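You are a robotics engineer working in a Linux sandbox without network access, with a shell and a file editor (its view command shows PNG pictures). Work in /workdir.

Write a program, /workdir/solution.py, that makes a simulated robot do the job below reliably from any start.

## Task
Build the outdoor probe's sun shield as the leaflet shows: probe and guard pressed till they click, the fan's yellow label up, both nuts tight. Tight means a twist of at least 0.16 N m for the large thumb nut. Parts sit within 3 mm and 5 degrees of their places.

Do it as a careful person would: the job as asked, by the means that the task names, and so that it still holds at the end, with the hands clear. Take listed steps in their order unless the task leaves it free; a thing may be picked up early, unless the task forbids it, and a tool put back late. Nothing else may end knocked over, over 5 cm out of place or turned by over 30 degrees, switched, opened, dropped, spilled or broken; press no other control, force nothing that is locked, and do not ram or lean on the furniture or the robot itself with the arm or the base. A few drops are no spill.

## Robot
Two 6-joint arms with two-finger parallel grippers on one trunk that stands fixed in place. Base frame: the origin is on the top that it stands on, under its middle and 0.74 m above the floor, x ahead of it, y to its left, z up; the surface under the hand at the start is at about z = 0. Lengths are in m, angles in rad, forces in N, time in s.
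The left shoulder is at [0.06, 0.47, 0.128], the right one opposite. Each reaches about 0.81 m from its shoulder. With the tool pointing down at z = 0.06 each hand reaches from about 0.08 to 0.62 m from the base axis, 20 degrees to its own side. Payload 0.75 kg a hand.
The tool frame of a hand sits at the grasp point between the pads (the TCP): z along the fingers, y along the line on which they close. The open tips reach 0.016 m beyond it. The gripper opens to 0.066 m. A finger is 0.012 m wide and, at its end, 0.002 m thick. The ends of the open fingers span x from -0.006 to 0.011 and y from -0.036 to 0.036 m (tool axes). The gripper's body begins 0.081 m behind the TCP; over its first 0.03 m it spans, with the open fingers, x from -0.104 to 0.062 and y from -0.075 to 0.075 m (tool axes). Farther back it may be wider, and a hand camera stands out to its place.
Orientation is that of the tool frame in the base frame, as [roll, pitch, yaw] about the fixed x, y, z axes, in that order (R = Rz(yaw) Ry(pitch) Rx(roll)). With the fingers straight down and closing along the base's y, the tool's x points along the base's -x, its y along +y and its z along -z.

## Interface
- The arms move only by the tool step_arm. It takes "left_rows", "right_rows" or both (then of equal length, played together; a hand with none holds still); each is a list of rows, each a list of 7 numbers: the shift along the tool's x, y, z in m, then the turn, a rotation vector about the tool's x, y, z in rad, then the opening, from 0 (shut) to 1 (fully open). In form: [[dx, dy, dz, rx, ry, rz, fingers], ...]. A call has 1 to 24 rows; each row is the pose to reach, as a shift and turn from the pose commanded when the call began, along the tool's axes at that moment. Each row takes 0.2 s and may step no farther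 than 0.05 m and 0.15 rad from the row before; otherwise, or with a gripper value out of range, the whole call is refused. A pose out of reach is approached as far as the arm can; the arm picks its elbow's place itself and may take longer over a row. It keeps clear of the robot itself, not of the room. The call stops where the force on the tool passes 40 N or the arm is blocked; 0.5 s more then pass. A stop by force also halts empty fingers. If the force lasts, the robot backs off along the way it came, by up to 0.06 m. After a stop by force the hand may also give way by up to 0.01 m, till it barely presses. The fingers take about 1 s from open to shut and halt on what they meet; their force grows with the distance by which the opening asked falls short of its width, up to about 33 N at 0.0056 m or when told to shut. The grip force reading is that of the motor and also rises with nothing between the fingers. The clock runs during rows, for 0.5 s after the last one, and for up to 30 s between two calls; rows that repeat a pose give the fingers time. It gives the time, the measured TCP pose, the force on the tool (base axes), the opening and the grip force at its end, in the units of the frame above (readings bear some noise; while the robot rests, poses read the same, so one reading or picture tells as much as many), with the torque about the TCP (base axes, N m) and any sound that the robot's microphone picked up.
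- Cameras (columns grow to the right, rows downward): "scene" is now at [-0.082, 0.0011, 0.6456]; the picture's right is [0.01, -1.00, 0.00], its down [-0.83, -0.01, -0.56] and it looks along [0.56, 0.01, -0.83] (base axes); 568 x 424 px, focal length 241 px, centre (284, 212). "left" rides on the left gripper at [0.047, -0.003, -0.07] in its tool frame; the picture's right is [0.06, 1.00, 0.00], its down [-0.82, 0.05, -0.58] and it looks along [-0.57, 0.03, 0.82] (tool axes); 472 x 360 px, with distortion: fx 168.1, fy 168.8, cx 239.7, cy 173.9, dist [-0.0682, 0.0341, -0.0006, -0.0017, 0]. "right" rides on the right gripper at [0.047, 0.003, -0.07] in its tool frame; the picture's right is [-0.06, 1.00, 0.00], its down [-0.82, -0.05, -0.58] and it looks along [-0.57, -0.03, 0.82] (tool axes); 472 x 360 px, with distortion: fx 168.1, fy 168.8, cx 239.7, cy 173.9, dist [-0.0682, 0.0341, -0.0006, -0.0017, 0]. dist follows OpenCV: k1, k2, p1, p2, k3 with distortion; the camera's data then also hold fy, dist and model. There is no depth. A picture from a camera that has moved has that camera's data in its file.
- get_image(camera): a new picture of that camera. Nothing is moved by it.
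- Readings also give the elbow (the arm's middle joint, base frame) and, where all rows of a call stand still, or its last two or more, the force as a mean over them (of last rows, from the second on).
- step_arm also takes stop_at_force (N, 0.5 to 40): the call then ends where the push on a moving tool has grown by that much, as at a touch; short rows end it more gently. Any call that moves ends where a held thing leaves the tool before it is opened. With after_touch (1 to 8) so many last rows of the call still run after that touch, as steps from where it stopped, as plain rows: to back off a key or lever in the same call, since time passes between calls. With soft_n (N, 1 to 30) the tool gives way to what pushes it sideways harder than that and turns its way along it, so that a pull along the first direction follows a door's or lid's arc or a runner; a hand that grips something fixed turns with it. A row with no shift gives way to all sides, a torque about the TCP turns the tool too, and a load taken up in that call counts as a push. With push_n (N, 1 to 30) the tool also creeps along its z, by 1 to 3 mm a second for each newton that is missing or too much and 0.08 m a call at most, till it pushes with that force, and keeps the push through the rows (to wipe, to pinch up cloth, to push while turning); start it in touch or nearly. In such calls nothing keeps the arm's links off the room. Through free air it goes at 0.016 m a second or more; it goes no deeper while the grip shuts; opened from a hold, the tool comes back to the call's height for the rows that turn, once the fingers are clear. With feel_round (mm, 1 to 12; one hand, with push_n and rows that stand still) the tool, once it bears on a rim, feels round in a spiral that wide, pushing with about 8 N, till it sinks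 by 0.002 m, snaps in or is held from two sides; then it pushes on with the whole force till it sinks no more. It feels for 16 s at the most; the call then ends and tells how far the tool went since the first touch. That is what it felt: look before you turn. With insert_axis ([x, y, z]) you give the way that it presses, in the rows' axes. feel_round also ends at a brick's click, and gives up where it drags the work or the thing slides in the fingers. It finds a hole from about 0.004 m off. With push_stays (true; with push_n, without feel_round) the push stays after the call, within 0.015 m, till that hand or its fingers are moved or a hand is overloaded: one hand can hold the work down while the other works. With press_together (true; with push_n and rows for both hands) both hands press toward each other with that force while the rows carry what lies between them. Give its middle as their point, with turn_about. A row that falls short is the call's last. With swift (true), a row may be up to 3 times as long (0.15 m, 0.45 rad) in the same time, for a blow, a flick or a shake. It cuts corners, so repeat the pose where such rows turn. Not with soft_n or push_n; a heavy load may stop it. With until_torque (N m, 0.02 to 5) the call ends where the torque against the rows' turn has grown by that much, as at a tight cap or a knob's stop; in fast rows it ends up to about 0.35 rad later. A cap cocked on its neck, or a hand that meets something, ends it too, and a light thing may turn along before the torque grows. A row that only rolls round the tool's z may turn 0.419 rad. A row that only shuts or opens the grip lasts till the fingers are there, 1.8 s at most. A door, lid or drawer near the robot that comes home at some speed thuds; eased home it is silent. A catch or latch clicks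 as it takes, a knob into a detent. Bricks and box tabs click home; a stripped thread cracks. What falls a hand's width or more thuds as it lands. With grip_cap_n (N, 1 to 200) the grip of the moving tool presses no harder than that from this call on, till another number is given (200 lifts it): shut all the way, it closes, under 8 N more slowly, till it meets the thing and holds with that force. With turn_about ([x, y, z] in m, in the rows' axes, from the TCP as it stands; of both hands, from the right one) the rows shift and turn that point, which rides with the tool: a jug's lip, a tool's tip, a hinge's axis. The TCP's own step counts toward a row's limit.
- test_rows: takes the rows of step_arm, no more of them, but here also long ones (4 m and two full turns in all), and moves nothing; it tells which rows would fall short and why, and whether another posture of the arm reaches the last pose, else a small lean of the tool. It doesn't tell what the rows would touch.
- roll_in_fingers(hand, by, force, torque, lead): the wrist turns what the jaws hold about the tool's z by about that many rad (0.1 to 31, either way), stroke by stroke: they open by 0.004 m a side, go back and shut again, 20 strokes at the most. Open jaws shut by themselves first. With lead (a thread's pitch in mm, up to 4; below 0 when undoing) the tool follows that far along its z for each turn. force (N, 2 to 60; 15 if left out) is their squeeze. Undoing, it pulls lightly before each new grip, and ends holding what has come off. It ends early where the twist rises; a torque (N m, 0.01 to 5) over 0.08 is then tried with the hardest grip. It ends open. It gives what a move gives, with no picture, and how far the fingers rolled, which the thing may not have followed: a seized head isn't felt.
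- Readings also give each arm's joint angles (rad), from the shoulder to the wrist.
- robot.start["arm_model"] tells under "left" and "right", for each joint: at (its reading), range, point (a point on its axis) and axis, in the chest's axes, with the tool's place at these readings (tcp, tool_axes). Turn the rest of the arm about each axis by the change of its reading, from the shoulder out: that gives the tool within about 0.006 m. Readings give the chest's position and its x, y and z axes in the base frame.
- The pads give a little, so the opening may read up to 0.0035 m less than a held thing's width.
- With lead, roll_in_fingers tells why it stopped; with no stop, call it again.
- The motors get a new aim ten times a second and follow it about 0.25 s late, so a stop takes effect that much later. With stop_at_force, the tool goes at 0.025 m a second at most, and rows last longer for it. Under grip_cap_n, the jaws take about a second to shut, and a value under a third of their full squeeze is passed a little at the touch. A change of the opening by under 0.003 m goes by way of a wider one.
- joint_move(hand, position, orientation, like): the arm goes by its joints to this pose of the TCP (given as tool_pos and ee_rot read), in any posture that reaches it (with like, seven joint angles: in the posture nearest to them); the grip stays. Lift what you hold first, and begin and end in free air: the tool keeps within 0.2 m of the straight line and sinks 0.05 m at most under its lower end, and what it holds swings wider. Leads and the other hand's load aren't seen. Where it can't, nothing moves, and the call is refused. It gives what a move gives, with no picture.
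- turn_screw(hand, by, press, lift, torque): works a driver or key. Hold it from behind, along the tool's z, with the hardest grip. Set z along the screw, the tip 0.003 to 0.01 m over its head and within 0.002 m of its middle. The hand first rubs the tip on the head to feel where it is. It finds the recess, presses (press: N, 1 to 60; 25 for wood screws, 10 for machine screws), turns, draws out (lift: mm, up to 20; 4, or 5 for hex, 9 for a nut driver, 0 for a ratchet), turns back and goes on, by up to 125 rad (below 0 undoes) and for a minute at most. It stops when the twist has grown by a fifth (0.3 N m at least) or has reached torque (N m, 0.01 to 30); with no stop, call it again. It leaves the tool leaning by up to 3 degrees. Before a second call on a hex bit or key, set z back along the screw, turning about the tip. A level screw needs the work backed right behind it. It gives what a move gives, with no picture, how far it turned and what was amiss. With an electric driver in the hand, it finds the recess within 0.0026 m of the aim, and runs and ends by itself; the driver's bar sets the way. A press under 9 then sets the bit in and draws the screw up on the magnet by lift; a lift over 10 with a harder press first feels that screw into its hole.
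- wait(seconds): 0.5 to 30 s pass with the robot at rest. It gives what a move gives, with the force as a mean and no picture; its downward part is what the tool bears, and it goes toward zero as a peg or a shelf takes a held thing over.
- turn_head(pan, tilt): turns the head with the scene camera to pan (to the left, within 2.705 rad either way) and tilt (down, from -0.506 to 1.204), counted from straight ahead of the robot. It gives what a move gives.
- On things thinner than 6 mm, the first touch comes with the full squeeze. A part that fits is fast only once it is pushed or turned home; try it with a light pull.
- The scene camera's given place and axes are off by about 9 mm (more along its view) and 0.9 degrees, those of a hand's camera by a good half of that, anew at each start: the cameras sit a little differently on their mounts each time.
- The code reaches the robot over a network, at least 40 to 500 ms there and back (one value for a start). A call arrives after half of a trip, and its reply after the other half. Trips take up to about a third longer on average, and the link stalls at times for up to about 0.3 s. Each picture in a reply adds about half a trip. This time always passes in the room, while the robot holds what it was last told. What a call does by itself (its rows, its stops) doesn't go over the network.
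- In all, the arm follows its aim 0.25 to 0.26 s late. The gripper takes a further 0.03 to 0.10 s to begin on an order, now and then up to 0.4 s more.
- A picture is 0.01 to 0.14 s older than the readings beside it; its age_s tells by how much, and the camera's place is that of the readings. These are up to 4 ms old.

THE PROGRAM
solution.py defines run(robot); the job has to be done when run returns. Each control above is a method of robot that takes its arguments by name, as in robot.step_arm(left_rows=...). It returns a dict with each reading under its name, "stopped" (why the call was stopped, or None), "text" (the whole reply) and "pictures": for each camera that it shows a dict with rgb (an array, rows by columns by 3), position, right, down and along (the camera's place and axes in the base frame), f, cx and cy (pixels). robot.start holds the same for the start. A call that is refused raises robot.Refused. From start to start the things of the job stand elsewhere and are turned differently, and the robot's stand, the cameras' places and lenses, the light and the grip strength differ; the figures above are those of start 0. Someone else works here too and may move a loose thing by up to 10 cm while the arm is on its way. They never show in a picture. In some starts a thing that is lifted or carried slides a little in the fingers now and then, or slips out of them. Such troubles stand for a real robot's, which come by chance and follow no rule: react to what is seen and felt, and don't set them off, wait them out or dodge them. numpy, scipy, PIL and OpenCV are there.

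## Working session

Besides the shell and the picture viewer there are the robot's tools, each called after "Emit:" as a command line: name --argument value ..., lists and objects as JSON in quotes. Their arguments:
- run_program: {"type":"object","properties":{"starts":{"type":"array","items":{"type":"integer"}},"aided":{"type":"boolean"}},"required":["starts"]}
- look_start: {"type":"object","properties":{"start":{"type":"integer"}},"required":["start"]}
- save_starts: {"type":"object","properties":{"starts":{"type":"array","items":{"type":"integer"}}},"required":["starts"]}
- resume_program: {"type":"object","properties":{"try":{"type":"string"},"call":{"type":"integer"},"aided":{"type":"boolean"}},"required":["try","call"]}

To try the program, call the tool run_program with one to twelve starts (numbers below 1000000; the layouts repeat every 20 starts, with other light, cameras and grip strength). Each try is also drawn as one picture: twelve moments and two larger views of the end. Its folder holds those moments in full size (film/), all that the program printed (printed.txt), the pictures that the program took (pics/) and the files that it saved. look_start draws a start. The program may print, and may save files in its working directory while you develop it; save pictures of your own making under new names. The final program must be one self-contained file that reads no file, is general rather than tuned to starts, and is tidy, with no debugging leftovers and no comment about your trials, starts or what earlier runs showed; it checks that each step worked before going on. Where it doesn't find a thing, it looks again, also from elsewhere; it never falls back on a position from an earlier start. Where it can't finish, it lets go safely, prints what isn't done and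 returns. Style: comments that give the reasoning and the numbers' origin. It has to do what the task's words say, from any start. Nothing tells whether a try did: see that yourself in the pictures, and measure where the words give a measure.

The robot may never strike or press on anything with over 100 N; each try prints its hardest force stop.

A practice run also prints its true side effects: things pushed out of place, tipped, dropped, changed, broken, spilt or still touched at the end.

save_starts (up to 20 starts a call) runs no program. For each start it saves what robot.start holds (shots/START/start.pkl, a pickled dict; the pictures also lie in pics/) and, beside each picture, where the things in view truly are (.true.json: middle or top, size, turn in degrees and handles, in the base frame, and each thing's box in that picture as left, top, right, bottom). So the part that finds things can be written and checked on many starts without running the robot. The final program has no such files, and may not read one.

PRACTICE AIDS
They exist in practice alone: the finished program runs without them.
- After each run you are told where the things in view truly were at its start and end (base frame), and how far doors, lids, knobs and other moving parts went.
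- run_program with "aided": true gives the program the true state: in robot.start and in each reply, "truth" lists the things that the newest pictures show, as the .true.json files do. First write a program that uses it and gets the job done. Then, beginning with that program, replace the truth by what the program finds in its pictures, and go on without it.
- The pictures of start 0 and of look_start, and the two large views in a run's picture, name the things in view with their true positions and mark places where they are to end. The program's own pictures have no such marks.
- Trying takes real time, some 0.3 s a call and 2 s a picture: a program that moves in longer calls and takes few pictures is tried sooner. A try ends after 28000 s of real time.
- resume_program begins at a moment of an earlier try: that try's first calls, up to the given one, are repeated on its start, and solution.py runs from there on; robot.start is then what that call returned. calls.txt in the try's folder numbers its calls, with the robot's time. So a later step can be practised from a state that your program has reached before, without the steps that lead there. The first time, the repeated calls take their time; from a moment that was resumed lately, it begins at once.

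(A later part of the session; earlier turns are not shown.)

```bash
cd /workdir; cat /tmp/bash_jobs.1000/4839180adf1b/rc 2>/dev/null; ps aux | grep seek.py | head; echo ---; cat /tmp/o1; echo ---; cat /tmp/o2; wc -l src/*; ls dev tools
```

```text
agent     7936  0.0  0.0   4320  2648 ?        S    11:36   0:00 grep seek.py
---
== 029_start140 kept wrongly [] lost wrongly []
fan          42s 0.80 (332 23 10) t180 true (0.1 1.4 0.0)T180 | false 0.55 (92 391 16)
thumb nut    52s 0.88 (160 39 7) t0 true (0.3 1.4 0.0)T0 | false 0.57 (291 72 12)
thumb nut    55s 0.74 (367 69 147) t0 true (0.5 0.2 0.0)T0 | false 0.57 (291 72 12)
probe        66s 0.71 (89 -13 6) t90 true (277.6 120.1 36.0)T0 | false 0.53 (372 107 12)
short spacer 54s 0.54 (365 105 19) t90 true (-38.3 -85.5 9.5)T0 | false 0.43 (343 -160 5)
short spacer 52s 0.54 (365 105 19) t90 true (-38.3 -85.5 9.5)T0 | false 0.43 (343 -160 5)
probe guard  42s 0.71 (290 81 6) t90 true (1.5 0.5 -0.5)T89 | false 0.31 (342 -159 5)
long spacer  68s 0.82 (142 -0 19) t0 true (1.1 1.4 -0.0)T0 | false 0.66 (434 326 25)
== 029_start141 kept wrongly ['fan deck'] lost wrongly []
louvre ring  39s 0.95 (458 223 18) t168 true (-4.6 4.2 -0.8)T168 | false 0.51 (433 554 46)
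fan          43s 1.07 (172 -16 10) t0 true (-1.5 2.8 -0.0)T0 | false 0.33 (392 76 32)
---
== 029_start144 kept wrongly [] lost wrongly []
fan          38s 1.02 (145 10 10) t0 true (-2.3 1.5 -0.0)T0 | false 0.30 (376 63 12)
probe        59s 0.79 (168 -92 15) t5 true (-49.7 54.3 -9.4)T90 | false 0.51 (358 136 10)
short spacer 50s 0.65 (123 -34 6) t90 true (40.5 -55.6 1.5)T0 | false 0.59 (370 102 18)
probe guard  42s 0.70 (296 -75 12) t83 true (-4.0 1.9 -1.0)T89 | false 0.28 (490 111 2)
long spacer  71s 0.62 (431 321 25) t90 true (-153.6 -353.3 -14.5)T90 | false 0.61 (245 384 26)
== 029_start145 kept wrongly ['thumb nut'] lost wrongly []
fan          40s 1.05 (174 -20 10) t0 true (-2.6 -5.5 1.0)T4 | false 0.55 (113 -378 20)
thumb nut    54s 0.63 (241 -189 18) t90 true none | false 0.45 (248 -151 17)
probe        64s 0.68 (203 -46 21) t0 true (289.1 169.6 -15.5)T90 | false 0.58 (105 -371 0)
probe guard  49s 0.78 (255 -160 11) t90 true (-4.0 -3.2 -0.5)T89 | false 0.49 (498 130 6)
long spacer  69s 0.68 (436 328 25) t90 true (-56.7 -260.8 29.5)T0 | false 0.58 (245 387 26)
   138 src/10_geometry.py
   266 src/20_vision.py
   230 src/30_shapes.py
   268 src/40_arm.py
   191 src/50_room.py
   223 src/60_finding.py
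   193 src/65_survey.py
   270 src/70_handling.py
   168 src/80_building.py
    82 src/85_nuts.py
    59 src/90_run.py
  2088 total
dev:
base0.py
cal1.py
cal2.py
cal3.py
cal4.py
cal5.py
cals.pkl
dims.py
ed.py
fing.py
fr.py
kin.py
lg.py
lib.py
nut.py
plan.py
rec.py
seek.py
src_028
sv.py
t1.py
t2.py
t3.py
t4.py
t5.py
tr.py
vis.py
x_aided.py
x_base.py
x_data.py
x_drop.py
x_fine.py
x_grasp.py
x_id.py
x_ins.py
x_nut.py
x_nut2.py
x_trace.py
x_util.py

tools:
build.sh
dev.sh
mont.py
odd.sh
tab.py
up.py
```

```bash
cd /workdir; cat src/10_geometry.py src/20_vision.py
```

```text
import copy

import cv2
import numpy as np
from scipy import ndimage
from scipy.spatial import KDTree
from scipy.spatial.transform import Rotation

MM = 1e-3
DEG = np.pi / 180
UP = np.array([0.0, 0.0, 1.0])


class Setback(Exception):
    """A step did not work; the caller may try it again or give up."""


# ----------------------------------------------------------------------------
# Poses (4 x 4 matrices) and the arms' kinematics
# ----------------------------------------------------------------------------

def rot_x(a):
    c, s = np.cos(a), np.sin(a)
    return np.array([[1, 0, 0], [0, c, -s], [0, s, c]])


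def rot_y(a):
    c, s = np.cos(a), np.sin(a)
    return np.array([[c, 0, s], [0, 1, 0], [-s, 0, c]])


def rot_z(a):
    c, s = np.cos(a), np.sin(a)
    return np.array([[c, -s, 0], [s, c, 0], [0, 0, 1]])


def rot_exp(vector):
    return cv2.Rodrigues(np.asarray(vector, float))[0]


def rot_log(matrix):
    return Rotation.from_matrix(matrix).as_rotvec()


def pose(position=(0, 0, 0), rotation=None):
    T = np.eye(4)
    T[:3, 3] = position
    if rotation is not None:
        T[:3, :3] = rotation
    return T


def inverse(T):
    return pose(-T[:3, :3].T @ T[:3, 3], T[:3, :3].T)


def apply(T, points):
    return np.asarray(points, float) @ T[:3, :3].T + T[:3, 3]


def twist(six):
    """The pose made of a shift and a rotation vector."""
    return pose(six[:3], rot_exp(six[3:6]))


def shifted(T, by):
    return pose(T[:3, 3] + by, T[:3, :3])


def upright(x, y, z, yaw=0.0):
    return pose((x, y, z), rot_z(yaw))


def yaw_of(T):
    return np.arctan2(-T[0, 1], T[1, 1])  # from the y axis, which stays level when a part tips over


def levelled(T, height):
    return upright(*T[:2, 3], height, yaw_of(T))


def tilt_of(T):
    return np.arccos(np.clip(T[2, 2], -1, 1))


def wrap(angle, period=2 * np.pi):
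    return (angle + period / 2) % period - period / 2


def length(v):
    return np.linalg.norm(v, axis=-1)


def unit(v):
    return v / (length(v)[..., None] + 1e-12)


def hand_rotation(heading, lean=0.0):
    """Fingers down, the camera looking toward `heading`; `lean` swings the tips that way."""
    return rot_z(heading) @ rot_y(-lean) @ np.diag([-1.0, 1.0, -1.0])


# Link lengths and, less a margin, joint ranges as robot.start["arm_model"] gives them.
SHOULDER = {"left": np.array([0.06, 0.47, 0.1278]), "right": np.array([0.06, -0.47, 0.1278])}
UPPER_ARM = np.array([0.0596, 0.0, 0.3])
FOREARM, HAND = 0.3, 0.1998
# The upper arm is not let lean back (second joint): a wall may stand right behind the shoulder.
JOINT_MIN = np.array([-3.0, -0.38, 0.07, -3.0, 0.15, -3.0])
JOINT_MAX = np.array([3.0, 1.19, 3.0, 3.0, 2.14, 3.0])
LINK_TO_TOOL = np.array([[0.0, 0, 1], [0, 1, 0], [-1, 0, 0]])
FULL_STRETCH = length(UPPER_ARM) + FOREARM


def forward(q):
    """Tool pose, seen from the shoulder, for six joint angles."""
    upper = rot_z(q[0]) @ rot_y(q[1])
    fore = upper @ rot_y(q[2] - np.pi / 2)
    hand = fore @ rot_x(q[3]) @ rot_y(q[4]) @ rot_x(q[5])
    return pose(upper @ UPPER_ARM + fore[:, 0] * FOREARM + hand[:, 0] * HAND, hand @ LINK_TO_TOOL)


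def wrist_of(T):
    return T[:3, 3] - T[:3, 2] * HAND


def backward(T):
    """Joint angles (elbow up) for a tool pose seen from the shoulder; stretched if too far."""
    wrist, upper = wrist_of(T), length(UPPER_ARM)
    span = np.clip(length(wrist), 0.05, FULL_STRETCH - 1e-6)
    rise = np.arctan2(wrist[2], length(wrist[:2]))
    at_shoulder = np.arccos((upper**2 + span**2 - FOREARM**2) / (2 * upper * span))
    at_wrist = np.arccos((FOREARM**2 + span**2 - upper**2) / (2 * FOREARM * span))
    waist = np.arctan2(wrist[1], wrist[0])
    shoulder = np.arctan2(UPPER_ARM[2], UPPER_ARM[0]) - rise - at_shoulder
    dip = at_wrist - rise
    M = (rot_z(waist) @ rot_y(dip)).T @ T[:3, :3] @ LINK_TO_TOOL.T
    return np.array([waist, shoulder, dip + np.pi / 2 - shoulder, np.arctan2(M[1, 0], -M[2, 0]),
                     np.arccos(np.clip(M[0, 0], -1, 1)), np.arctan2(M[0, 1], M[0, 2])])


# ----------------------------------------------------------------------------
# Pictures, and fitting outlines to their edges
# ----------------------------------------------------------------------------

class Unknown:
    """A few numbers to be fitted, with what is expected of them beforehand."""

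    def __init__(self, spread, mean=None):
        self.spread = np.array(spread, float)
        self.mean = np.zeros(len(self.spread)) if mean is None else np.array(mean, float)
        self.value = self.mean.copy()


class Body:
    """A pose to be fitted: a guess, a shift along the parent's axes and a turn in place."""

    def __init__(self, guess, spread):
        self.guess, self.change = guess, Unknown(spread)

    @property
    def pose(self):
        change = self.change.value
        return pose(self.guess[:3, 3] + change[:3], rot_exp(change[3:]) @ self.guess[:3, :3])


class View:
    """One picture with its lens; `place` gives its camera's pose from the `unknowns`."""

    def __init__(self, picture, place, unknowns):
        self.rgb = np.asarray(picture["rgb"], np.float32)
        self.focal = np.array([picture["f"], picture.get("fy", picture["f"])])
        # The given centre counts from the picture's corner, indices from a pixel's middle.
        self.centre = np.array([picture["cx"], picture["cy"]]) - 0.5
        self.distortion = np.array(picture.get("dist", np.zeros(5)), float)
        self.place, self.unknowns = place, unknowns
        self.hidden = np.zeros(self.rgb.shape[:2], bool)

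    def pixels(self, seen):
        """Pixels of points given in the camera's axes."""
        flat = seen[..., :2] / np.maximum(seen[..., 2:], 2 * MM)
        x, y = np.clip(flat[..., 0], -4, 4), np.clip(flat[..., 1], -4, 4)
        k1, k2, p1, p2 = self.distortion[:4]
        r2 = x * x + y * y
        gain = 1 + k1 * r2 + k2 * r2 * r2
        bent = np.stack([x * gain + 2 * p1 * x * y + p2 * (r2 + 2 * x * x),
                         y * gain + p1 * (r2 + 2 * y * y) + 2 * p2 * x * y], -1)
        return bent * self.focal + self.centre

    def project(self, points):
        return self.pixels(apply(inverse(self.place()), points))

    def hide(self, seen):
        """Leave out what lies behind a convex thing with these points (camera's axes)."""
        corners = np.clip(self.pixels(seen[seen[:, 2] > 8 * MM]), -2000, 2000).round().astype(np.int32)
        if len(corners):
            covered = cv2.fillConvexPoly(np.zeros(self.hidden.shape, np.uint8), cv2.convexHull(corners), 1)
            self.hidden |= cv2.dilate(covered, np.ones((3, 3))) > 0

    def without(self, hulls):
        """A copy that leaves out these things (points in the room) and what lies behind them."""
        view = copy.copy(self)
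        view.hidden = self.hidden.copy()
        for hull in hulls:
            view.hide(apply(inverse(self.place()), hull))
        return view

    def shows(self, pixels, border=3):
        rows, columns = self.hidden.shape
        u, v = np.round(pixels[..., 0]), np.round(pixels[..., 1])
        inside = (u >= border) & (u < columns - border) & (v >= border) & (v < rows - border)
        return inside & ~self.hidden[np.clip(v, 0, rows - 1).astype(int), np.clip(u, 0, columns - 1).astype(int)]


def sample(image, pixels):
    """The image's values between its pixels."""
    flat = np.asarray(pixels, np.float32).reshape(-1, 2)
    rows = np.pad(flat, ((0, 256 - len(flat) % 256), (0, 0))).reshape(-1, 256, 2)  # remap wants a picture's shape
    values = cv2.remap(image, rows, None, cv2.INTER_LINEAR, borderMode=cv2.BORDER_REPLICATE)
    return values.reshape(-1, *image.shape[2:])[:len(flat)].reshape(np.shape(pixels)[:-1] + image.shape[2:])


# How an edge changes from outside to inside, as weights on red, green and blue. White stands
# out from both wood and green board in blue; bare metal mirrors the room, so any change counts.
LIGHTER = (0.0, 0.35, 0.65)
DARKER = (-0.45, -0.45, -0.1)
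DULLER = (0.0, -0.35, -0.65)
BRONZE = (0.3, -0.5, -0.6)
YELLOW = (0.5, 0.5, -0.3)
GREENER = (-0.9, 0.9, 0.0)
ANY = (0.0, 0.0, 0.0)


def outline(points, along, outward, contrast):
    """Edge points as rows: place, direction of the edge, outward direction, contrast."""
    return np.hstack([np.broadcast_to(np.asarray(part, float), np.shape(points))
                      for part in (points, along, outward, contrast)])


def circle(radius, height, count, contrast, centre=(0.0, 0.0)):
    angles = (np.arange(count) + 0.5) * 2 * np.pi / count
    outward = np.stack([np.cos(angles), np.sin(angles), 0 * angles], 1)
    return outline(outward * radius + (*centre, height), np.cross(UP, outward), outward, contrast)


def segment(start, end, outward, count, contrast):
    start, end = np.array(start, float), np.array(end, float)
    share = (np.arange(count)[:, None] + 0.5) / count
    return outline(start + (end - start) * share, unit(end - start), outward, contrast)


def facing(edges, eye, rise=0.0):
    """How squarely the wall at each edge point faces the eye; `rise` tips the wall upward."""
    normal = edges[:, 6:9] * np.cos(rise) + UP * np.sin(rise)
    return (unit(eye - edges[:, :3]) * normal).sum(1)


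def flanks(radius, bottom, top, eye, count, contrast, centre=(0.0, 0.0)):
    """The two straight sides of an upright cylinder as seen from the eye."""
    toward = eye[:2] - centre
    half = np.arccos(min(1.0, radius / (length(toward) + 1e-9)))
    sides = []
    for angle in np.arctan2(toward[1], toward[0]) + np.array([half, -half]):
        outward = np.array([np.cos(angle), np.sin(angle), 0])
        foot = outward * radius + (*centre, 0)
        sides.append(segment(foot + UP * bottom, foot + UP * top, outward, count, contrast))
    return np.vstack(sides)[:2 * count if half > 0.7 else 0]


def clear_of(edges, eye, radius, bottom, top, centre=(0.0, 0.0)):
    """The edge points that an upright cylinder does not hide from the eye."""
    start, ray = edges[:, :3], eye - edges[:, :3]
    climb = np.where(abs(ray[:, 2]) < 1e-9, 1e-9, ray[:, 2])
    ends = np.sort(np.clip(np.stack([bottom - start[:, 2], top - start[:, 2]]) / climb, 0, 1), 0)
    offset = start[:, :2] - centre
    nearest = np.clip(-(offset * ray[:, :2]).sum(1) / ((ray[:, :2] ** 2).sum(1) + 1e-12), *ends)
    return edges[(ends[1] <= ends[0]) | (length(offset + ray[:, :2] * nearest[:, None]) > radius)]


def edge_pixels(view, relative, edges):
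    """Pixels and outward normals of edge points on a thing at `relative` to the camera."""
    def at(points):
        return view.pixels(apply(relative, points))
    pixels = at(edges[:, :3])
    along = unit(at(edges[:, :3] + 1e-4 * edges[:, 3:6]) - pixels)
    normals = np.stack([along[:, 1], -along[:, 0]], 1)
    side = ((at(edges[:, :3] + 1e-4 * edges[:, 6:9]) - pixels) * normals).sum(1)
    return pixels, normals * np.where(side < 0, -1, 1)[:, None]


def contrast_of(change, weights):
    """How strongly a change of colour from outside to inside is the expected one."""
    return np.where(weights.any(-1), (change * weights).sum(-1), length(change) / np.sqrt(3))


class Sighting:
    """An outline in one view. `relative` gives the thing's pose in the camera's axes."""

    FAINTEST = 4.0  # grey levels per pixel: about twice what the grain alone gives

    def __init__(self, view, shape, relative, unknowns, masked=True):
        self.view, self.shape, self.relative, self.unknowns = view, shape, relative, unknowns
        self.masked = masked
        self.expected = 0
        self.points = self.found = self.normals = self.weights = None

    def match(self, reach):
        """Look for the picture's edge within `reach` pixels of each point of the outline."""
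        relative = self.relative()
        edges = self.shape(inverse(relative)[:3, 3])
        edges = edges[apply(relative, edges[:, :3])[:, 2] > 0.02]
        pixels, normals = edge_pixels(self.view, relative, edges)
        if self.masked:
            shown = self.view.shows(pixels)
        else:
            shown = np.all((pixels > 3) & (pixels < np.array(self.view.hidden.shape[::-1]) - 4), 1)
        edges, pixels, normals = edges[shown], pixels[shown], normals[shown]
        steps = np.arange(-reach - 2.5, reach + 2.51, 0.5)
        profile = sample(self.view.rgb, pixels[:, None] + normals[:, None] * steps[:, None])
        slope = contrast_of(-2 * np.gradient(profile, axis=1), edges[:, None, 9:])
        best = np.argmax(slope * np.exp(-0.5 * (steps / reach) ** 2) * (abs(steps) <= reach), 1)
        offset, peak = steps[best], slope[np.arange(len(best)), best]
        for _ in range(4):  # the edge lies at the centre of weight of the slope round its peak
            mass = np.maximum(slope - 0.3 * peak[:, None], 0) * np.clip(2.2 - abs(steps - offset[:, None]), 0, 1)
            offset = (mass * steps).sum(1) / (mass.sum(1) + 1e-9)
        good = peak > self.FAINTEST
        self.expected = len(edges)
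        self.points, self.normals = edges[good, :3], normals[good]
        self.found = (pixels + normals * offset[:, None])[good]
        self.weights = np.minimum(peak[good] / (4 * self.FAINTEST), 1)

    def misfit(self, nudge=0.0):
        seen = apply(self.relative(), self.points) + nudge
        return ((self.view.pixels(seen) - self.found) * self.normals).sum(1)

    def agreeing(self, within=0.8):
        """How many points of the outline lie on an edge of the picture."""
        return int((abs(self.misfit()) < within).sum())

    def slopes(self, unknown):
        """How the misfit changes with each number of an unknown, in units of its spread."""
        relative, misfit = self.relative(), self.misfit()
        by_place = np.stack([self.misfit(1e-5 * axis) - misfit for axis in np.eye(3)], 1) / 1e-5
        columns = []
        for k, spread in enumerate(unknown.spread):
            unknown.value[k] += 0.01 * spread
            columns.append((apply(self.relative() - relative, self.points) * by_place).sum(1) / 0.01)
            unknown.value[k] -= 0.01 * spread
        return np.stack(columns, 1)


def sight(view, shape, body):
    """A sighting of a thing that stands in the room."""
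    return Sighting(view, shape, lambda: inverse(view.place()) @ body.pose, view.unknowns + [body.change])


def fit(sightings, unknowns, reaches=(3, 2, 1.5, 1.5)):
    """Move the unknowns till the outlines lie on the edges; gives the share that then do."""
    ends = np.cumsum([0] + [len(u.spread) for u in unknowns])
    slots = {u: np.arange(a, b) for u, a, b in zip(unknowns, ends, ends[1:])}
    for reach in reaches:
        blocks = []
        for sighting in sightings:
            sighting.match(reach)
            free = [u for u in sighting.unknowns if u in slots]
            if free and len(sighting.points):
                blocks.append((np.concatenate([slots[u] for u in free]), sighting.misfit(), sighting.weights,
                               np.hstack([sighting.slopes(u) for u in free])))
        surprise = np.concatenate([(u.value - u.mean) / u.spread for u in unknowns])
        step = np.zeros(ends[-1])
        for tolerance in (reach / 2, reach / 3, reach / 5):  # reweighted, so stray edges drop out
            normal, pull = np.eye(ends[-1]), surprise.copy()
            for slot, misfit, weights, slopes in blocks:
                # Neighbouring points err together, so each is trusted to half a pixel only.
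                trust = weights / 0.5**2 / (1 + ((misfit + slopes @ step[slot]) / tolerance) ** 2)
                normal[np.ix_(slot, slot)] += slopes.T @ (slopes * trust[:, None])
                pull[slot] += slopes.T @ (trust * misfit)
            step = -np.linalg.solve(normal, pull)
        for u in unknowns:
            u.value += step[slots[u]] * u.spread
    return sum(s.agreeing() for s in sightings) / max(1, sum(s.expected for s in sightings))


def edge_score(view, relative, edges, shifts, gap):
    """For each shift of a thing (camera's axes): how much of its outline shows within `gap` pixels, 0 to 1."""
    pixels, normals = edge_pixels(view, relative, edges)
    pixels = view.pixels(apply(relative, edges[:, :3]) + shifts[:, None])
    along = np.stack([-normals[:, 1], normals[:, 0]], 1)
    across = contrast_of(sample(view.rgb, pixels - gap * normals) - sample(view.rgb, pixels + gap * normals),
                         edges[:, 9:])
    # An edge that merely crosses the outline changes along it too, and is discounted by that.
    astray = length(sample(view.rgb, pixels - gap * along) - sample(view.rgb, pixels + gap * along)) / np.sqrt(3)
    shown = view.shows(pixels)
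    score = np.maximum(across - astray, 0) / (abs(across) + 12)
    return (score * shown).sum(1) / np.maximum(shown.sum(1), 0.5 * len(edges) + 1)


def grid(*axes):
    """All combinations of the given values, as rows."""
    return np.stack(np.meshgrid(*axes, indexing="ij"), -1).reshape(-1, len(axes)).astype(float)


def span(half, step):
    count = int(round(half / step))
    return np.arange(-count, count + 1) * step
```

```bash
cd /workdir; cat src/30_shapes.py src/50_room.py
```

```text
# ----------------------------------------------------------------------------
# The parts' outlines as an eye sees them. Sizes are measured from close pictures;
# each part's axes begin in the middle of its underside, x along its rod holes.
# ----------------------------------------------------------------------------

RODS = ((38 * MM, 0.0), (-38 * MM, 0.0))
FOOT_RADIUS, FOOT_TOP, ROD_TOP, SOCKET_TOP, COLLAR_TOP = 65 * MM, 12 * MM, 146 * MM, 25 * MM, 36 * MM
BOARD_HALF, BOARD_FLOOR, BOARD_RIM = 145 * MM, 5 * MM, 9 * MM  # the green boards that parts lie on


def drum(eye, radius, bottom, top, contrast, lid=None, bore=0.0, count=24):
    """A cylinder. Where an end shows, so do its `bore` and, with the contrast `lid`, its near edge."""
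    edges = [flanks(radius, bottom + MM, top - MM, eye, int((top - bottom) / (2.5 * MM)), contrast)]
    for height, end_shows in ((bottom, eye[2] < bottom), (top, eye[2] > top)):
        rim = circle(radius, height, count, contrast)
        near = facing(rim, eye)
        edges.append(rim[near < -0.05] if end_shows else rim[near > 0.1])
        if end_shows and lid is not None:
            edges.append(circle(radius, height, count, lid)[near > 0.1])
        if end_shows and bore:
            edges.append(circle(bore, height, 12, DARKER))
    return np.vstack(edges)


def square(half, height, count, contrast):
    side = segment((half, -0.85 * half, height), (half, 0.85 * half, height), (1, 0, 0), count, contrast)
    return np.vstack([moved(side, upright(0, 0, 0, k * np.pi / 2)) for k in range(4)])


def moved(edges, T):
    return outline(apply(T, edges[:, :3]), edges[:, 3:6] @ T[:3, :3].T, edges[:, 6:9] @ T[:3, :3].T, edges[:, 9:])


def short_spacer_shape(eye):
    return drum(eye, 6.4 * MM, 0, 16 * MM, DARKER, bore=3.3 * MM)


def long_spacer_shape(eye):
    return drum(eye, 6.4 * MM, 0, 38 * MM, ANY, lid=LIGHTER, bore=3.2 * MM)


def probe_shape(eye):
    plug = clear_of(drum(eye, 3.6 * MM, 0, 6 * MM, DARKER), eye, 6.5 * MM, 6 * MM, 24 * MM)
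    body = clear_of(drum(eye, 5.8 * MM, 6 * MM, 24.3 * MM, DARKER), eye, 3.5 * MM, 25 * MM, 43 * MM)
    return np.vstack([plug, body, flanks(2.75 * MM, 31 * MM, 41 * MM, eye, 4, ANY)])


def seated_probe_shape(eye):
    """Against the dark foot the probe's round steel tip shows best."""
    aside = unit(np.cross(UP, eye))
    angles = np.linspace(0.2, np.pi - 0.2, 12)[:, None]
    outward = np.cos(angles) * aside + np.sin(angles) * np.cross(unit(eye - UP * 40 * MM), aside)
    tip = outline(UP * 40.25 * MM + 2.75 * MM * outward, np.cross(outward, unit(eye - UP * 40 * MM)), outward, LIGHTER)
    return np.vstack([tip, flanks(2.75 * MM, 28 * MM, 40 * MM, eye, 6, LIGHTER),
                      flanks(5.8 * MM, 9 * MM, 23 * MM, eye, 6, DARKER)])


def guard_shape(eye):
    body = clear_of(drum(eye, 6.3 * MM, 0, 21 * MM, BRONZE), eye, 6 * MM, 21.5 * MM, 30 * MM)
    cap = circle(4.8 * MM, 24.5 * MM, 16, BRONZE)
    return np.vstack([body, cap[facing(cap, eye) < 0]])


def nut_shape(eye):
    if eye[2] > 0:
        return drum(eye, 12.1 * MM, 4 * MM, 14 * MM, ANY, lid=ANY, bore=3.3 * MM, count=36)
    knurl = clear_of(drum(eye, 12.1 * MM, 4 * MM, 14 * MM, ANY, lid=ANY, count=36), eye, 7.5 * MM, 0, 4 * MM)
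    return np.vstack([knurl, circle(3.3 * MM, 0, 12, DARKER)])


def fan_shape(eye):
    """A box's outline is made of the edges between a face that shows and one that does not."""
    middle, half, faces = 10 * MM * UP, np.array([20, 20, 10]) * MM, np.vstack([np.eye(3), -np.eye(3)])
    shown = faces @ (eye - middle) > abs(faces) @ half
    edges = [circle(9.5 * MM, 20 * MM, 20, YELLOW)] if unit(eye - 2 * middle)[2] > 0.15 else []
    for front in faces[shown]:
        for back in faces[~shown & (faces @ front == 0)]:
            centre, along = middle + (front + back) * half, 0.85 * np.cross(front, back) * half
            edges.append(segment(centre - along, centre + along, unit(front + back), int(length(along) / (2 * MM)), DARKER))
    return np.vstack(edges)


def plate_rim(eye):
    if eye[2] < 0:
        return drum(eye, 60 * MM, 0, 6.4 * MM, LIGHTER, count=60)
    rim = circle(60 * MM, 6.4 * MM, 60, LIGHTER)
    return rim[facing(rim, eye, 55 * DEG) > 0.08]  # the slope above hides the far side from low eyes


def plate_shape(eye, bore=0.0):
    """What the white plates share: the rim, the rod holes if near enough to show, and a bore."""
    edges = [plate_rim(eye)]
    if bore:
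        edges.append(circle(bore, 14 * MM if eye[2] > 0 else 0, 30, DULLER))
    if length(eye) ** 2 < 0.45 * eye[2]:
        edges += [circle(3.7 * MM, 14 * MM, 10, DULLER, rod) for rod in RODS]
    return np.vstack(edges)


def ring_shape(eye):
    return plate_shape(eye, 25 * MM)


def deck_shape(eye):
    bore = circle(16.5 * MM, 14 * MM, 24, DULLER)
    at_frame = bore[:, :2] + (eye - bore[:, :3])[:, :2] * 10 * MM / max(eye[2] - 14 * MM, MM)
    return np.vstack([clear_of(plate_shape(eye), eye, 28 * MM, 14 * MM, 24 * MM), bore[abs(at_frame).max(1) < 20 * MM]])


def roof_shape(eye):
    return clear_of(plate_shape(eye), eye, 10 * MM, 14 * MM, 28 * MM)


def rod_shape(eye, rod, bottom):
    """A rod's sides tell its bearing from the eye, its chamfered top how far away it is."""
    top = circle(2.5 * MM, ROD_TOP - 0.3 * MM, 24, ANY, rod)
    return np.vstack([top[facing(top, eye) < 0],
                      flanks(2.85 * MM, bottom, ROD_TOP - MM, eye, 3 + int((ROD_TOP - bottom) / (4 * MM)), ANY, rod)])


def foot_rim(eye):
    return drum(eye, FOOT_RADIUS, MM, 11.2 * MM, DARKER, count=80)


def foot_shape(eye):
    edges = np.vstack([foot_rim(eye), drum(eye, 10.4 * MM, FOOT_TOP, SOCKET_TOP, DARKER, bore=4.4 * MM)]
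                      + [circle(6.6 * MM, COLLAR_TOP, 12, LIGHTER, rod) for rod in RODS])
    for rod in RODS:
        edges = clear_of(edges, eye, 4.2 * MM, 0, ROD_TOP, rod)
    return np.vstack([edges] + [rod_shape(eye, rod, COLLAR_TOP + 8 * MM) for rod in RODS])


def board_shape(eye):
    low, high = square(BOARD_HALF, 0.7 * MM, 16, GREENER), square(BOARD_HALF, BOARD_RIM, 16, GREENER)
    return np.vstack([low[facing(low, eye) > 0], high[facing(high, eye) < 0]])


def fingers_shape(opening):
    """In the tool's axes: the far inner edge, the near outer edge and the end of each finger."""
    edges = np.vstack([segment(np.multiply(start, MM), np.multiply(end, MM), outward, count, DARKER)
                       for start, end, outward, count in (((-2, 0.2, 13.5), (-21, 5.5, -38.6), (-0.7, -0.7, 0), 24),
                                                          ((9, 2.3, 14.5), (15.2, 16, -16.4), (0.7, 0.7, 0), 24),
                                                          ((0, 0, 15.9), (8, 0, 15.9), (0, -0.7, 0.7), 5))])
    edges[:, 1] += opening / 2
    return np.vstack([edges, edges * ([1, -1, 1] * 3 + [1, 1, 1])])


class Kind:
    """A sort of part (sizes in mm, angles in degrees).

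    The fingers close across `width` round one of `grips` (how far off the part's axis, and how
    high), leaning by one of `leans` (best first). `square_on` is the step between the headings
    that the shape allows them, and `period` the least turn after which the part looks the same;
    0 stands for any. After a fall it lies tipped by about one of `tilts`.
    """

    def __init__(self, name, shape, radius, height, width, grips, leans, tilts, square_on=0, period=0):
        self.name, self.shape = name, shape
        self.radius, self.height, self.width = radius * MM, height * MM, width * MM
        self.grips, self.leans, self.tilts = np.array(grips) * MM, np.array(leans) * DEG, np.array(tilts) * DEG
        self.square_on, self.period = square_on * DEG, period * DEG

    def resting(self, tilt):
        """Its pose when it lies on the ground tipped by this much, its middle above the origin."""
        turn, side = rot_y(tilt), self.radius if self in PLATES else self.width / 2
        return pose(UP * (abs(turn[2]) @ (side, 0, self.height / 2)) - turn @ UP * self.height / 2, turn)


# A slender part is held aslant: then a rod passes beside the hand's body, and the camera sees the
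# part's lower end. The fan is held high, so that the fingertips stay above the deck's frame.
ASLANT, STEEP = (30, 36, 42), (0, 10, 20)
ROLLS, TUMBLES, LEANS = (0, 90), (0, 90, 180), (0, 15, 30, 50, 150, 165, 180)
SHORT = Kind("short spacer", short_spacer_shape, 6.5, 16, 13, [(0, 9.5), (0, 13.5)], ASLANT, ROLLS)
LONG = Kind("long spacer", long_spacer_shape, 6.5, 38, 13, [(0, 18)], ASLANT, ROLLS)
PROBE = Kind("probe", probe_shape, 6, 43, 12, [(0, 16)], ASLANT, ROLLS)
GUARD = Kind("probe guard", guard_shape, 6.5, 25, 13, [(0, 13)], ASLANT, ROLLS)
NUT = Kind("thumb nut", nut_shape, 12.5, 14, 25, [(0, 8), (0, 11.5)], STEEP, TUMBLES)
FAN = Kind("fan", fan_shape, 28, 20, 40, [(0, 14.5)], STEEP, TUMBLES, 90, 90)
RING = Kind("louvre ring", ring_shape, 60, 14, 35, [(42.5, 4), (-42.5, 4)], (0,), LEANS, 180, 180)
DECK = Kind("fan deck", deck_shape, 60, 24, 47, [(0, 18.5)], (0, 10), LEANS, 180, 180)
ROOF = Kind("roof", roof_shape, 60, 28, 18, [(0, 20.5)], (20, 10, 30, 40), LEANS, 0, 180)
PLATES, ON_RODS = (RING, DECK, ROOF), (SHORT, LONG, NUT)


class Part:
    def __init__(self, kind, place):
        self.kind, self.pose = kind, place
        self.failed = []  # the headings from which taking it did not work
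        self.examined = False

    @property
    def position(self):
        return self.pose[:3, 3]

    @property
    def middle(self):
        return apply(self.pose, UP * self.kind.height / 2)

    @property
    def tipped(self):
        return tilt_of(self.pose) > 7 * DEG

    @property
    def square_on(self):
        """A ring is held clear of its rod holes only to go on the rods."""
        return 0.0 if self.kind is RING and self.tipped else self.kind.square_on

    def gap_to(self, point):
        """How far a point lies outside the part, seen from above."""
        return length((point - self.middle)[..., :2]) - self.kind.radius

    def shape(self, eye):
        """The outline in the axes that the pose is given in."""
        return moved(self.kind.shape(apply(inverse(self.pose), eye)), self.pose)

    def hull(self):
        """Points on the part that the hands must keep clear of."""
        kind = self.kind
        if kind in PLATES:
            hoops = [(60, 3), (60, 6.5), (49, 14), (37, 14), (25, 14)] + {DECK: [(28, 24)], ROOF: [(9, 28)]}.get(kind, [])
            hoops = np.array(hoops) * MM
        else:
            hoops = [(kind.radius, height) for height in np.linspace(kind.height, MM, 2 + int(kind.height / (7 * MM)))]
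        return apply(self.pose, np.vstack([hoop(radius, height) for radius, height in hoops]))


def hoop(radius, height, centre=(0.0, 0.0)):
    return circle(radius, height, 6 + int(radius / MM * 0.8), ANY, centre)[:, :3]


# ----------------------------------------------------------------------------
# The shield as far as it is built
# ----------------------------------------------------------------------------

PLATE_THICKNESS, PLATE_TOP = 2.4 * MM, 14 * MM
THREAD_START = ROD_TOP - 6 * MM  # a nut drops this far down a rod before its thread takes


class Stack:
    """The foot and what is on it. The foot is loose, so its pose is measured afresh for each part."""

    def __init__(self):
        self.pose, self.measured = np.eye(4), False
        self.fitted = []  # parts, with poses in the foot's axes

    @property
    def position(self):
        return self.pose[:3, 3]

    @property
    def top(self):
        """How high the uppermost plate's face lies, at first the foot's."""
        return max([FOOT_TOP] + [part.position[2] + PLATE_TOP for part in self.fitted if part.kind in PLATES])

    @property
    def levels(self):
        """How high each rod is filled."""
        return [max([COLLAR_TOP, self.top] + [part.position[2] + part.kind.height for part in self.fitted
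                                              if length(part.position[:2] - rod) < MM]) for rod in RODS]

    def seat_of(self, kind, rod):
        """A part's place in the foot's axes, and how far above that it first meets what guides it."""
        level = THREAD_START if kind is NUT else self.levels[rod]
        if kind is PROBE:
            return upright(0, 0, SOCKET_TOP - 5.5 * MM), 5.5 * MM
        if kind is GUARD:
            return upright(0, 0, SOCKET_TOP + 19 * MM), 18.5 * MM
        if kind is FAN:
            return upright(0, 0, level), 10 * MM
        if kind in PLATES:
            return upright(0, 0, level + PLATE_THICKNESS - PLATE_TOP), ROD_TOP - level
        return upright(*RODS[rod], level), ROD_TOP - level

    def perches(self, kind):
        """For each guide, the poses in which such a part can have come to rest on it."""
        seats = [self.seat_of(kind, rod) for rod in range(1 + (kind in ON_RODS))]
        return [[shifted(self.pose @ seat, UP * height) for height in np.arange(0, entry + 2 * MM, 2 * MM)]
                for seat, entry in seats]

    def body(self):
        foot = [hoop(FOOT_RADIUS, 4 * MM), hoop(FOOT_RADIUS, FOOT_TOP), hoop(45 * MM, FOOT_TOP), hoop(10.5 * MM, SOCKET_TOP)]
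        return apply(self.pose, np.vstack(foot + [part.hull() for part in self.fitted]))

    def hull(self):
        rods = [hoop(3 * MM, height, rod) for rod in RODS for height in np.arange(ROD_TOP, FOOT_TOP, -8 * MM)]
        return np.vstack([self.body(), apply(self.pose, np.vstack(rods))])

    def rims(self, eye):
        """What shows of the stack however it is turned: the foot's rim and the uppermost plate's."""
        plates = [part for part in self.fitted if part.kind in PLATES]
        if not plates:
            return foot_rim(eye)
        top = plates[-1].position
        return np.vstack([clear_of(foot_rim(eye), eye, RING.radius + MM, plates[0].position[2], top[2] + PLATE_TOP),
                          moved(plate_rim(eye - top), pose(top))])

    def shape(self, eye):
        """The outline of the uppermost plate (at first of the foot), the rods and the spacers on them."""
        plates = [k for k, part in enumerate(self.fitted) if part.kind in PLATES]
        if plates:
            edges, above = self.fitted[plates[-1]].shape(eye), self.fitted[plates[-1] + 1:]
            for rod in RODS:
                edges = clear_of(edges, eye, 3.5 * MM, 0, ROD_TOP, rod)
            edges = np.vstack([edges] + [rod_shape(eye, rod, level + 2 * MM)
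                                         for rod, level in zip(RODS, self.levels) if level < ROD_TOP])
        else:
            edges, above = foot_shape(eye), self.fitted
        for part in sorted(above, key=lambda part: -length(part.position - eye)):
            edges = clear_of(edges, eye, part.kind.radius + MM, part.position[2],
                             part.position[2] + part.kind.height + MM, part.position[:2])
            if part.kind in (SHORT, NUT):
                edges = np.vstack([edges, clear_of(part.shape(eye), eye, 4 * MM, 0, ROD_TOP, part.position[:2])])
        return edges


# ----------------------------------------------------------------------------
# What is where, and ways for the hands that keep clear of it
# ----------------------------------------------------------------------------

def gap_to(points, boxes, enough=0.025):
    """The least distance from any of the points to any of the boxes, up to `enough`; below 0 inside."""
    points = points[np.all((points > boxes[:, 0].min(0) - enough) & (points < boxes[:, 1].max(0) + enough), 1)]
    beyond = np.maximum(boxes[:, 0] - points[:, None], points[:, None] - boxes[:, 1])
    return np.min(length(np.maximum(beyond, 0)) + np.minimum(beyond.max(2), 0), initial=enough)


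BODY_CORNERS = np.vstack([grid(*box.T) for box in BODY_BOXES])
TRUNK = np.vstack([hoop(np.interp(height, (0.05, 0.13), (0.052, 0.028)), height) for height in np.arange(0.005, 0.4, 0.015)])
RIM = np.vstack([grid(span(BOARD_HALF, 3 * MM), [BOARD_HALF, BOARD_HALF - 4 * MM], [BOARD_RIM]) @ rot_z(k * np.pi / 2)
                 for k in range(4)])


class Room:
    def __init__(self):
        self.stack, self.boards = Stack(), []
        self.loose, self.lost = [], []  # the parts still to go on; a lost one has its last known pose
        self.clutter = []  # spots where something else stands out, such as a board's own pegs and cups
        self.furniture = np.zeros((0, 3))
        self.disturbed = False  # whether things may no longer be where they were seen

    def lose(self, part):
        self.loose = [other for other in self.loose if other is not part]
        self.lost.append(part)
        self.disturbed = True

    def inside_rim(self, point):
        """How far a point lies inside the edge of a board; below 0 on the wood."""
        return max((BOARD_HALF - abs(apply(inverse(board), point)[:2]).max() for board in self.boards), default=-1.0)

    def on_ground(self, point):
        """The place on the wood, on a board or on a loose plate below this point."""
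        plates = [part.position[2] + PLATE_TOP for part in self.loose if part.kind in PLATES and part.gap_to(point) < -5 * MM]
        return upright(*point[:2], max(plates + [BOARD_FLOOR if self.inside_rim(point) > 0 else 0.0]))

    def obstacles(self, but=None):
        pegs = [hoop(7 * MM, 15 * MM, spot[:2]) for spot in self.clutter
                if self.inside_rim(spot) > 0.015 and all(part.gap_to(spot) > 0 for part in self.loose)]
        return np.vstack([TRUNK, self.furniture, self.stack.hull()] + [apply(board, RIM) for board in self.boards]
                         + pegs + [part.hull() for part in self.loose if part is not but])

    @staticmethod
    def gaps(points, poses, opening, load=None):
        """The least gaps on these poses: at the fingers with their load, and at the hand's body."""
        near = np.vstack([apply(inverse(T), points[length(points - apply(T, -0.06 * UP)) < 0.18]) for T in poses])
        at_fingers = gap_to(near, finger_boxes(opening))
        at_body = min(gap_to(near, BODY_BOXES), min(apply(T, BODY_CORNERS)[:, 2].min() for T in poses) - 0.012)
        if load is not None:
            kind, hold = load
            near = apply(inverse(hold), near)
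            at_fingers = min(at_fingers, gap_to(np.c_[length(near[:, :2]), near[:, 2]],
                                                np.array([[(-1, 0), (kind.radius, kind.height)]])))
        return np.array([at_fingers, at_body])

    @staticmethod
    def forearm_clear(arm, points, T):
        return length(points[points[:, 2] > 0.08, None] - arm.forearm(T)).min() > 0.05

    def ease(self, arm, points, poses, opening):
        """How well a straight way down suits an arm (more is better), or None if it cannot go it."""
        # Within 3 cm of its full stretch the arm does not follow small steps.
        if not (arm.reaches(poses[0], 0.03) and arm.reaches(poses[-1], 0.02)):
            return None
        gaps = self.gaps(points, poses + [shifted(poses[-1], UP * rise) for rise in np.arange(0.02, 0.13, 0.02)], opening)
        if gaps.min() < 0 or not self.forearm_clear(arm, points, poses[0]):
            return None
        return (np.minimum(gaps, (6 * MM, 20 * MM)) @ (2, 1) + 0.3 * min(arm.spare_reach(poses[-1]), 0.045)
                - 1.5 * MM * abs(arm.joints_for(poses[0])[5]))

    def travel(self, arm, goal):
        """Up, across and down to the goal, crossing at the lowest height that keeps 2 cm from everything.

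        The way always ends sinking by more than the joints' slack, so the hand is ready to sink on.
        """
        def gap_along(*poses):
            fine = [poses[0]] + [T for a, b in zip(poses, poses[1:]) for T in arm.line(a, b, 0.015)]
            return max(0.0, self.gaps(points, fine, arm.opening if arm.load else max(arm.opening, arm.fingers),
                                      arm.load and (arm.load.kind, arm.hold)).min())

        if arm.adrift:
            arm.anchor()
        points, ways = self.obstacles(), []
        hanging = Part(arm.load.kind, arm.hold).hull() if arm.load else PINCH[None]
        lowest = apply(goal, PINCH)[2] + 0.02
        for height in sorted({max(lowest, height) for height in (0.07, 0.11, 0.15, 0.19, 0.22)}):
            up, over = arm.raised(arm.goal, height), arm.raised(goal, height)
            if all(gap_along(low, high) > 0 or gap_along(low) < MM for low, high in ((arm.goal, up), (goal, over))):
                across = arm.sweep(up, over)
                gap = min([gap_along(up, *across)] + [apply(T, hanging)[:, 2].min() - BOARD_RIM for T in across])
                ways.append((gap, arm.line(arm.goal, up, 0.025) + across + arm.line(over, goal, 0.02)))
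                if ways[-1][0] >= 0.02:
                    break
        gap, way = max(ways, key=lambda way: way[0], default=(0, None))
        if gap < 6 * MM:
            raise Setback("there is no free way for the hand")
        arm.trim = np.zeros(3)
        if not arm.play(way[:-1] + [between(way[-2], goal, 0.7), goal]):
            self.surveyed = False
            raise Setback("the arm was stopped on its way")
        arm.trim = -arm.miss(goal)
```

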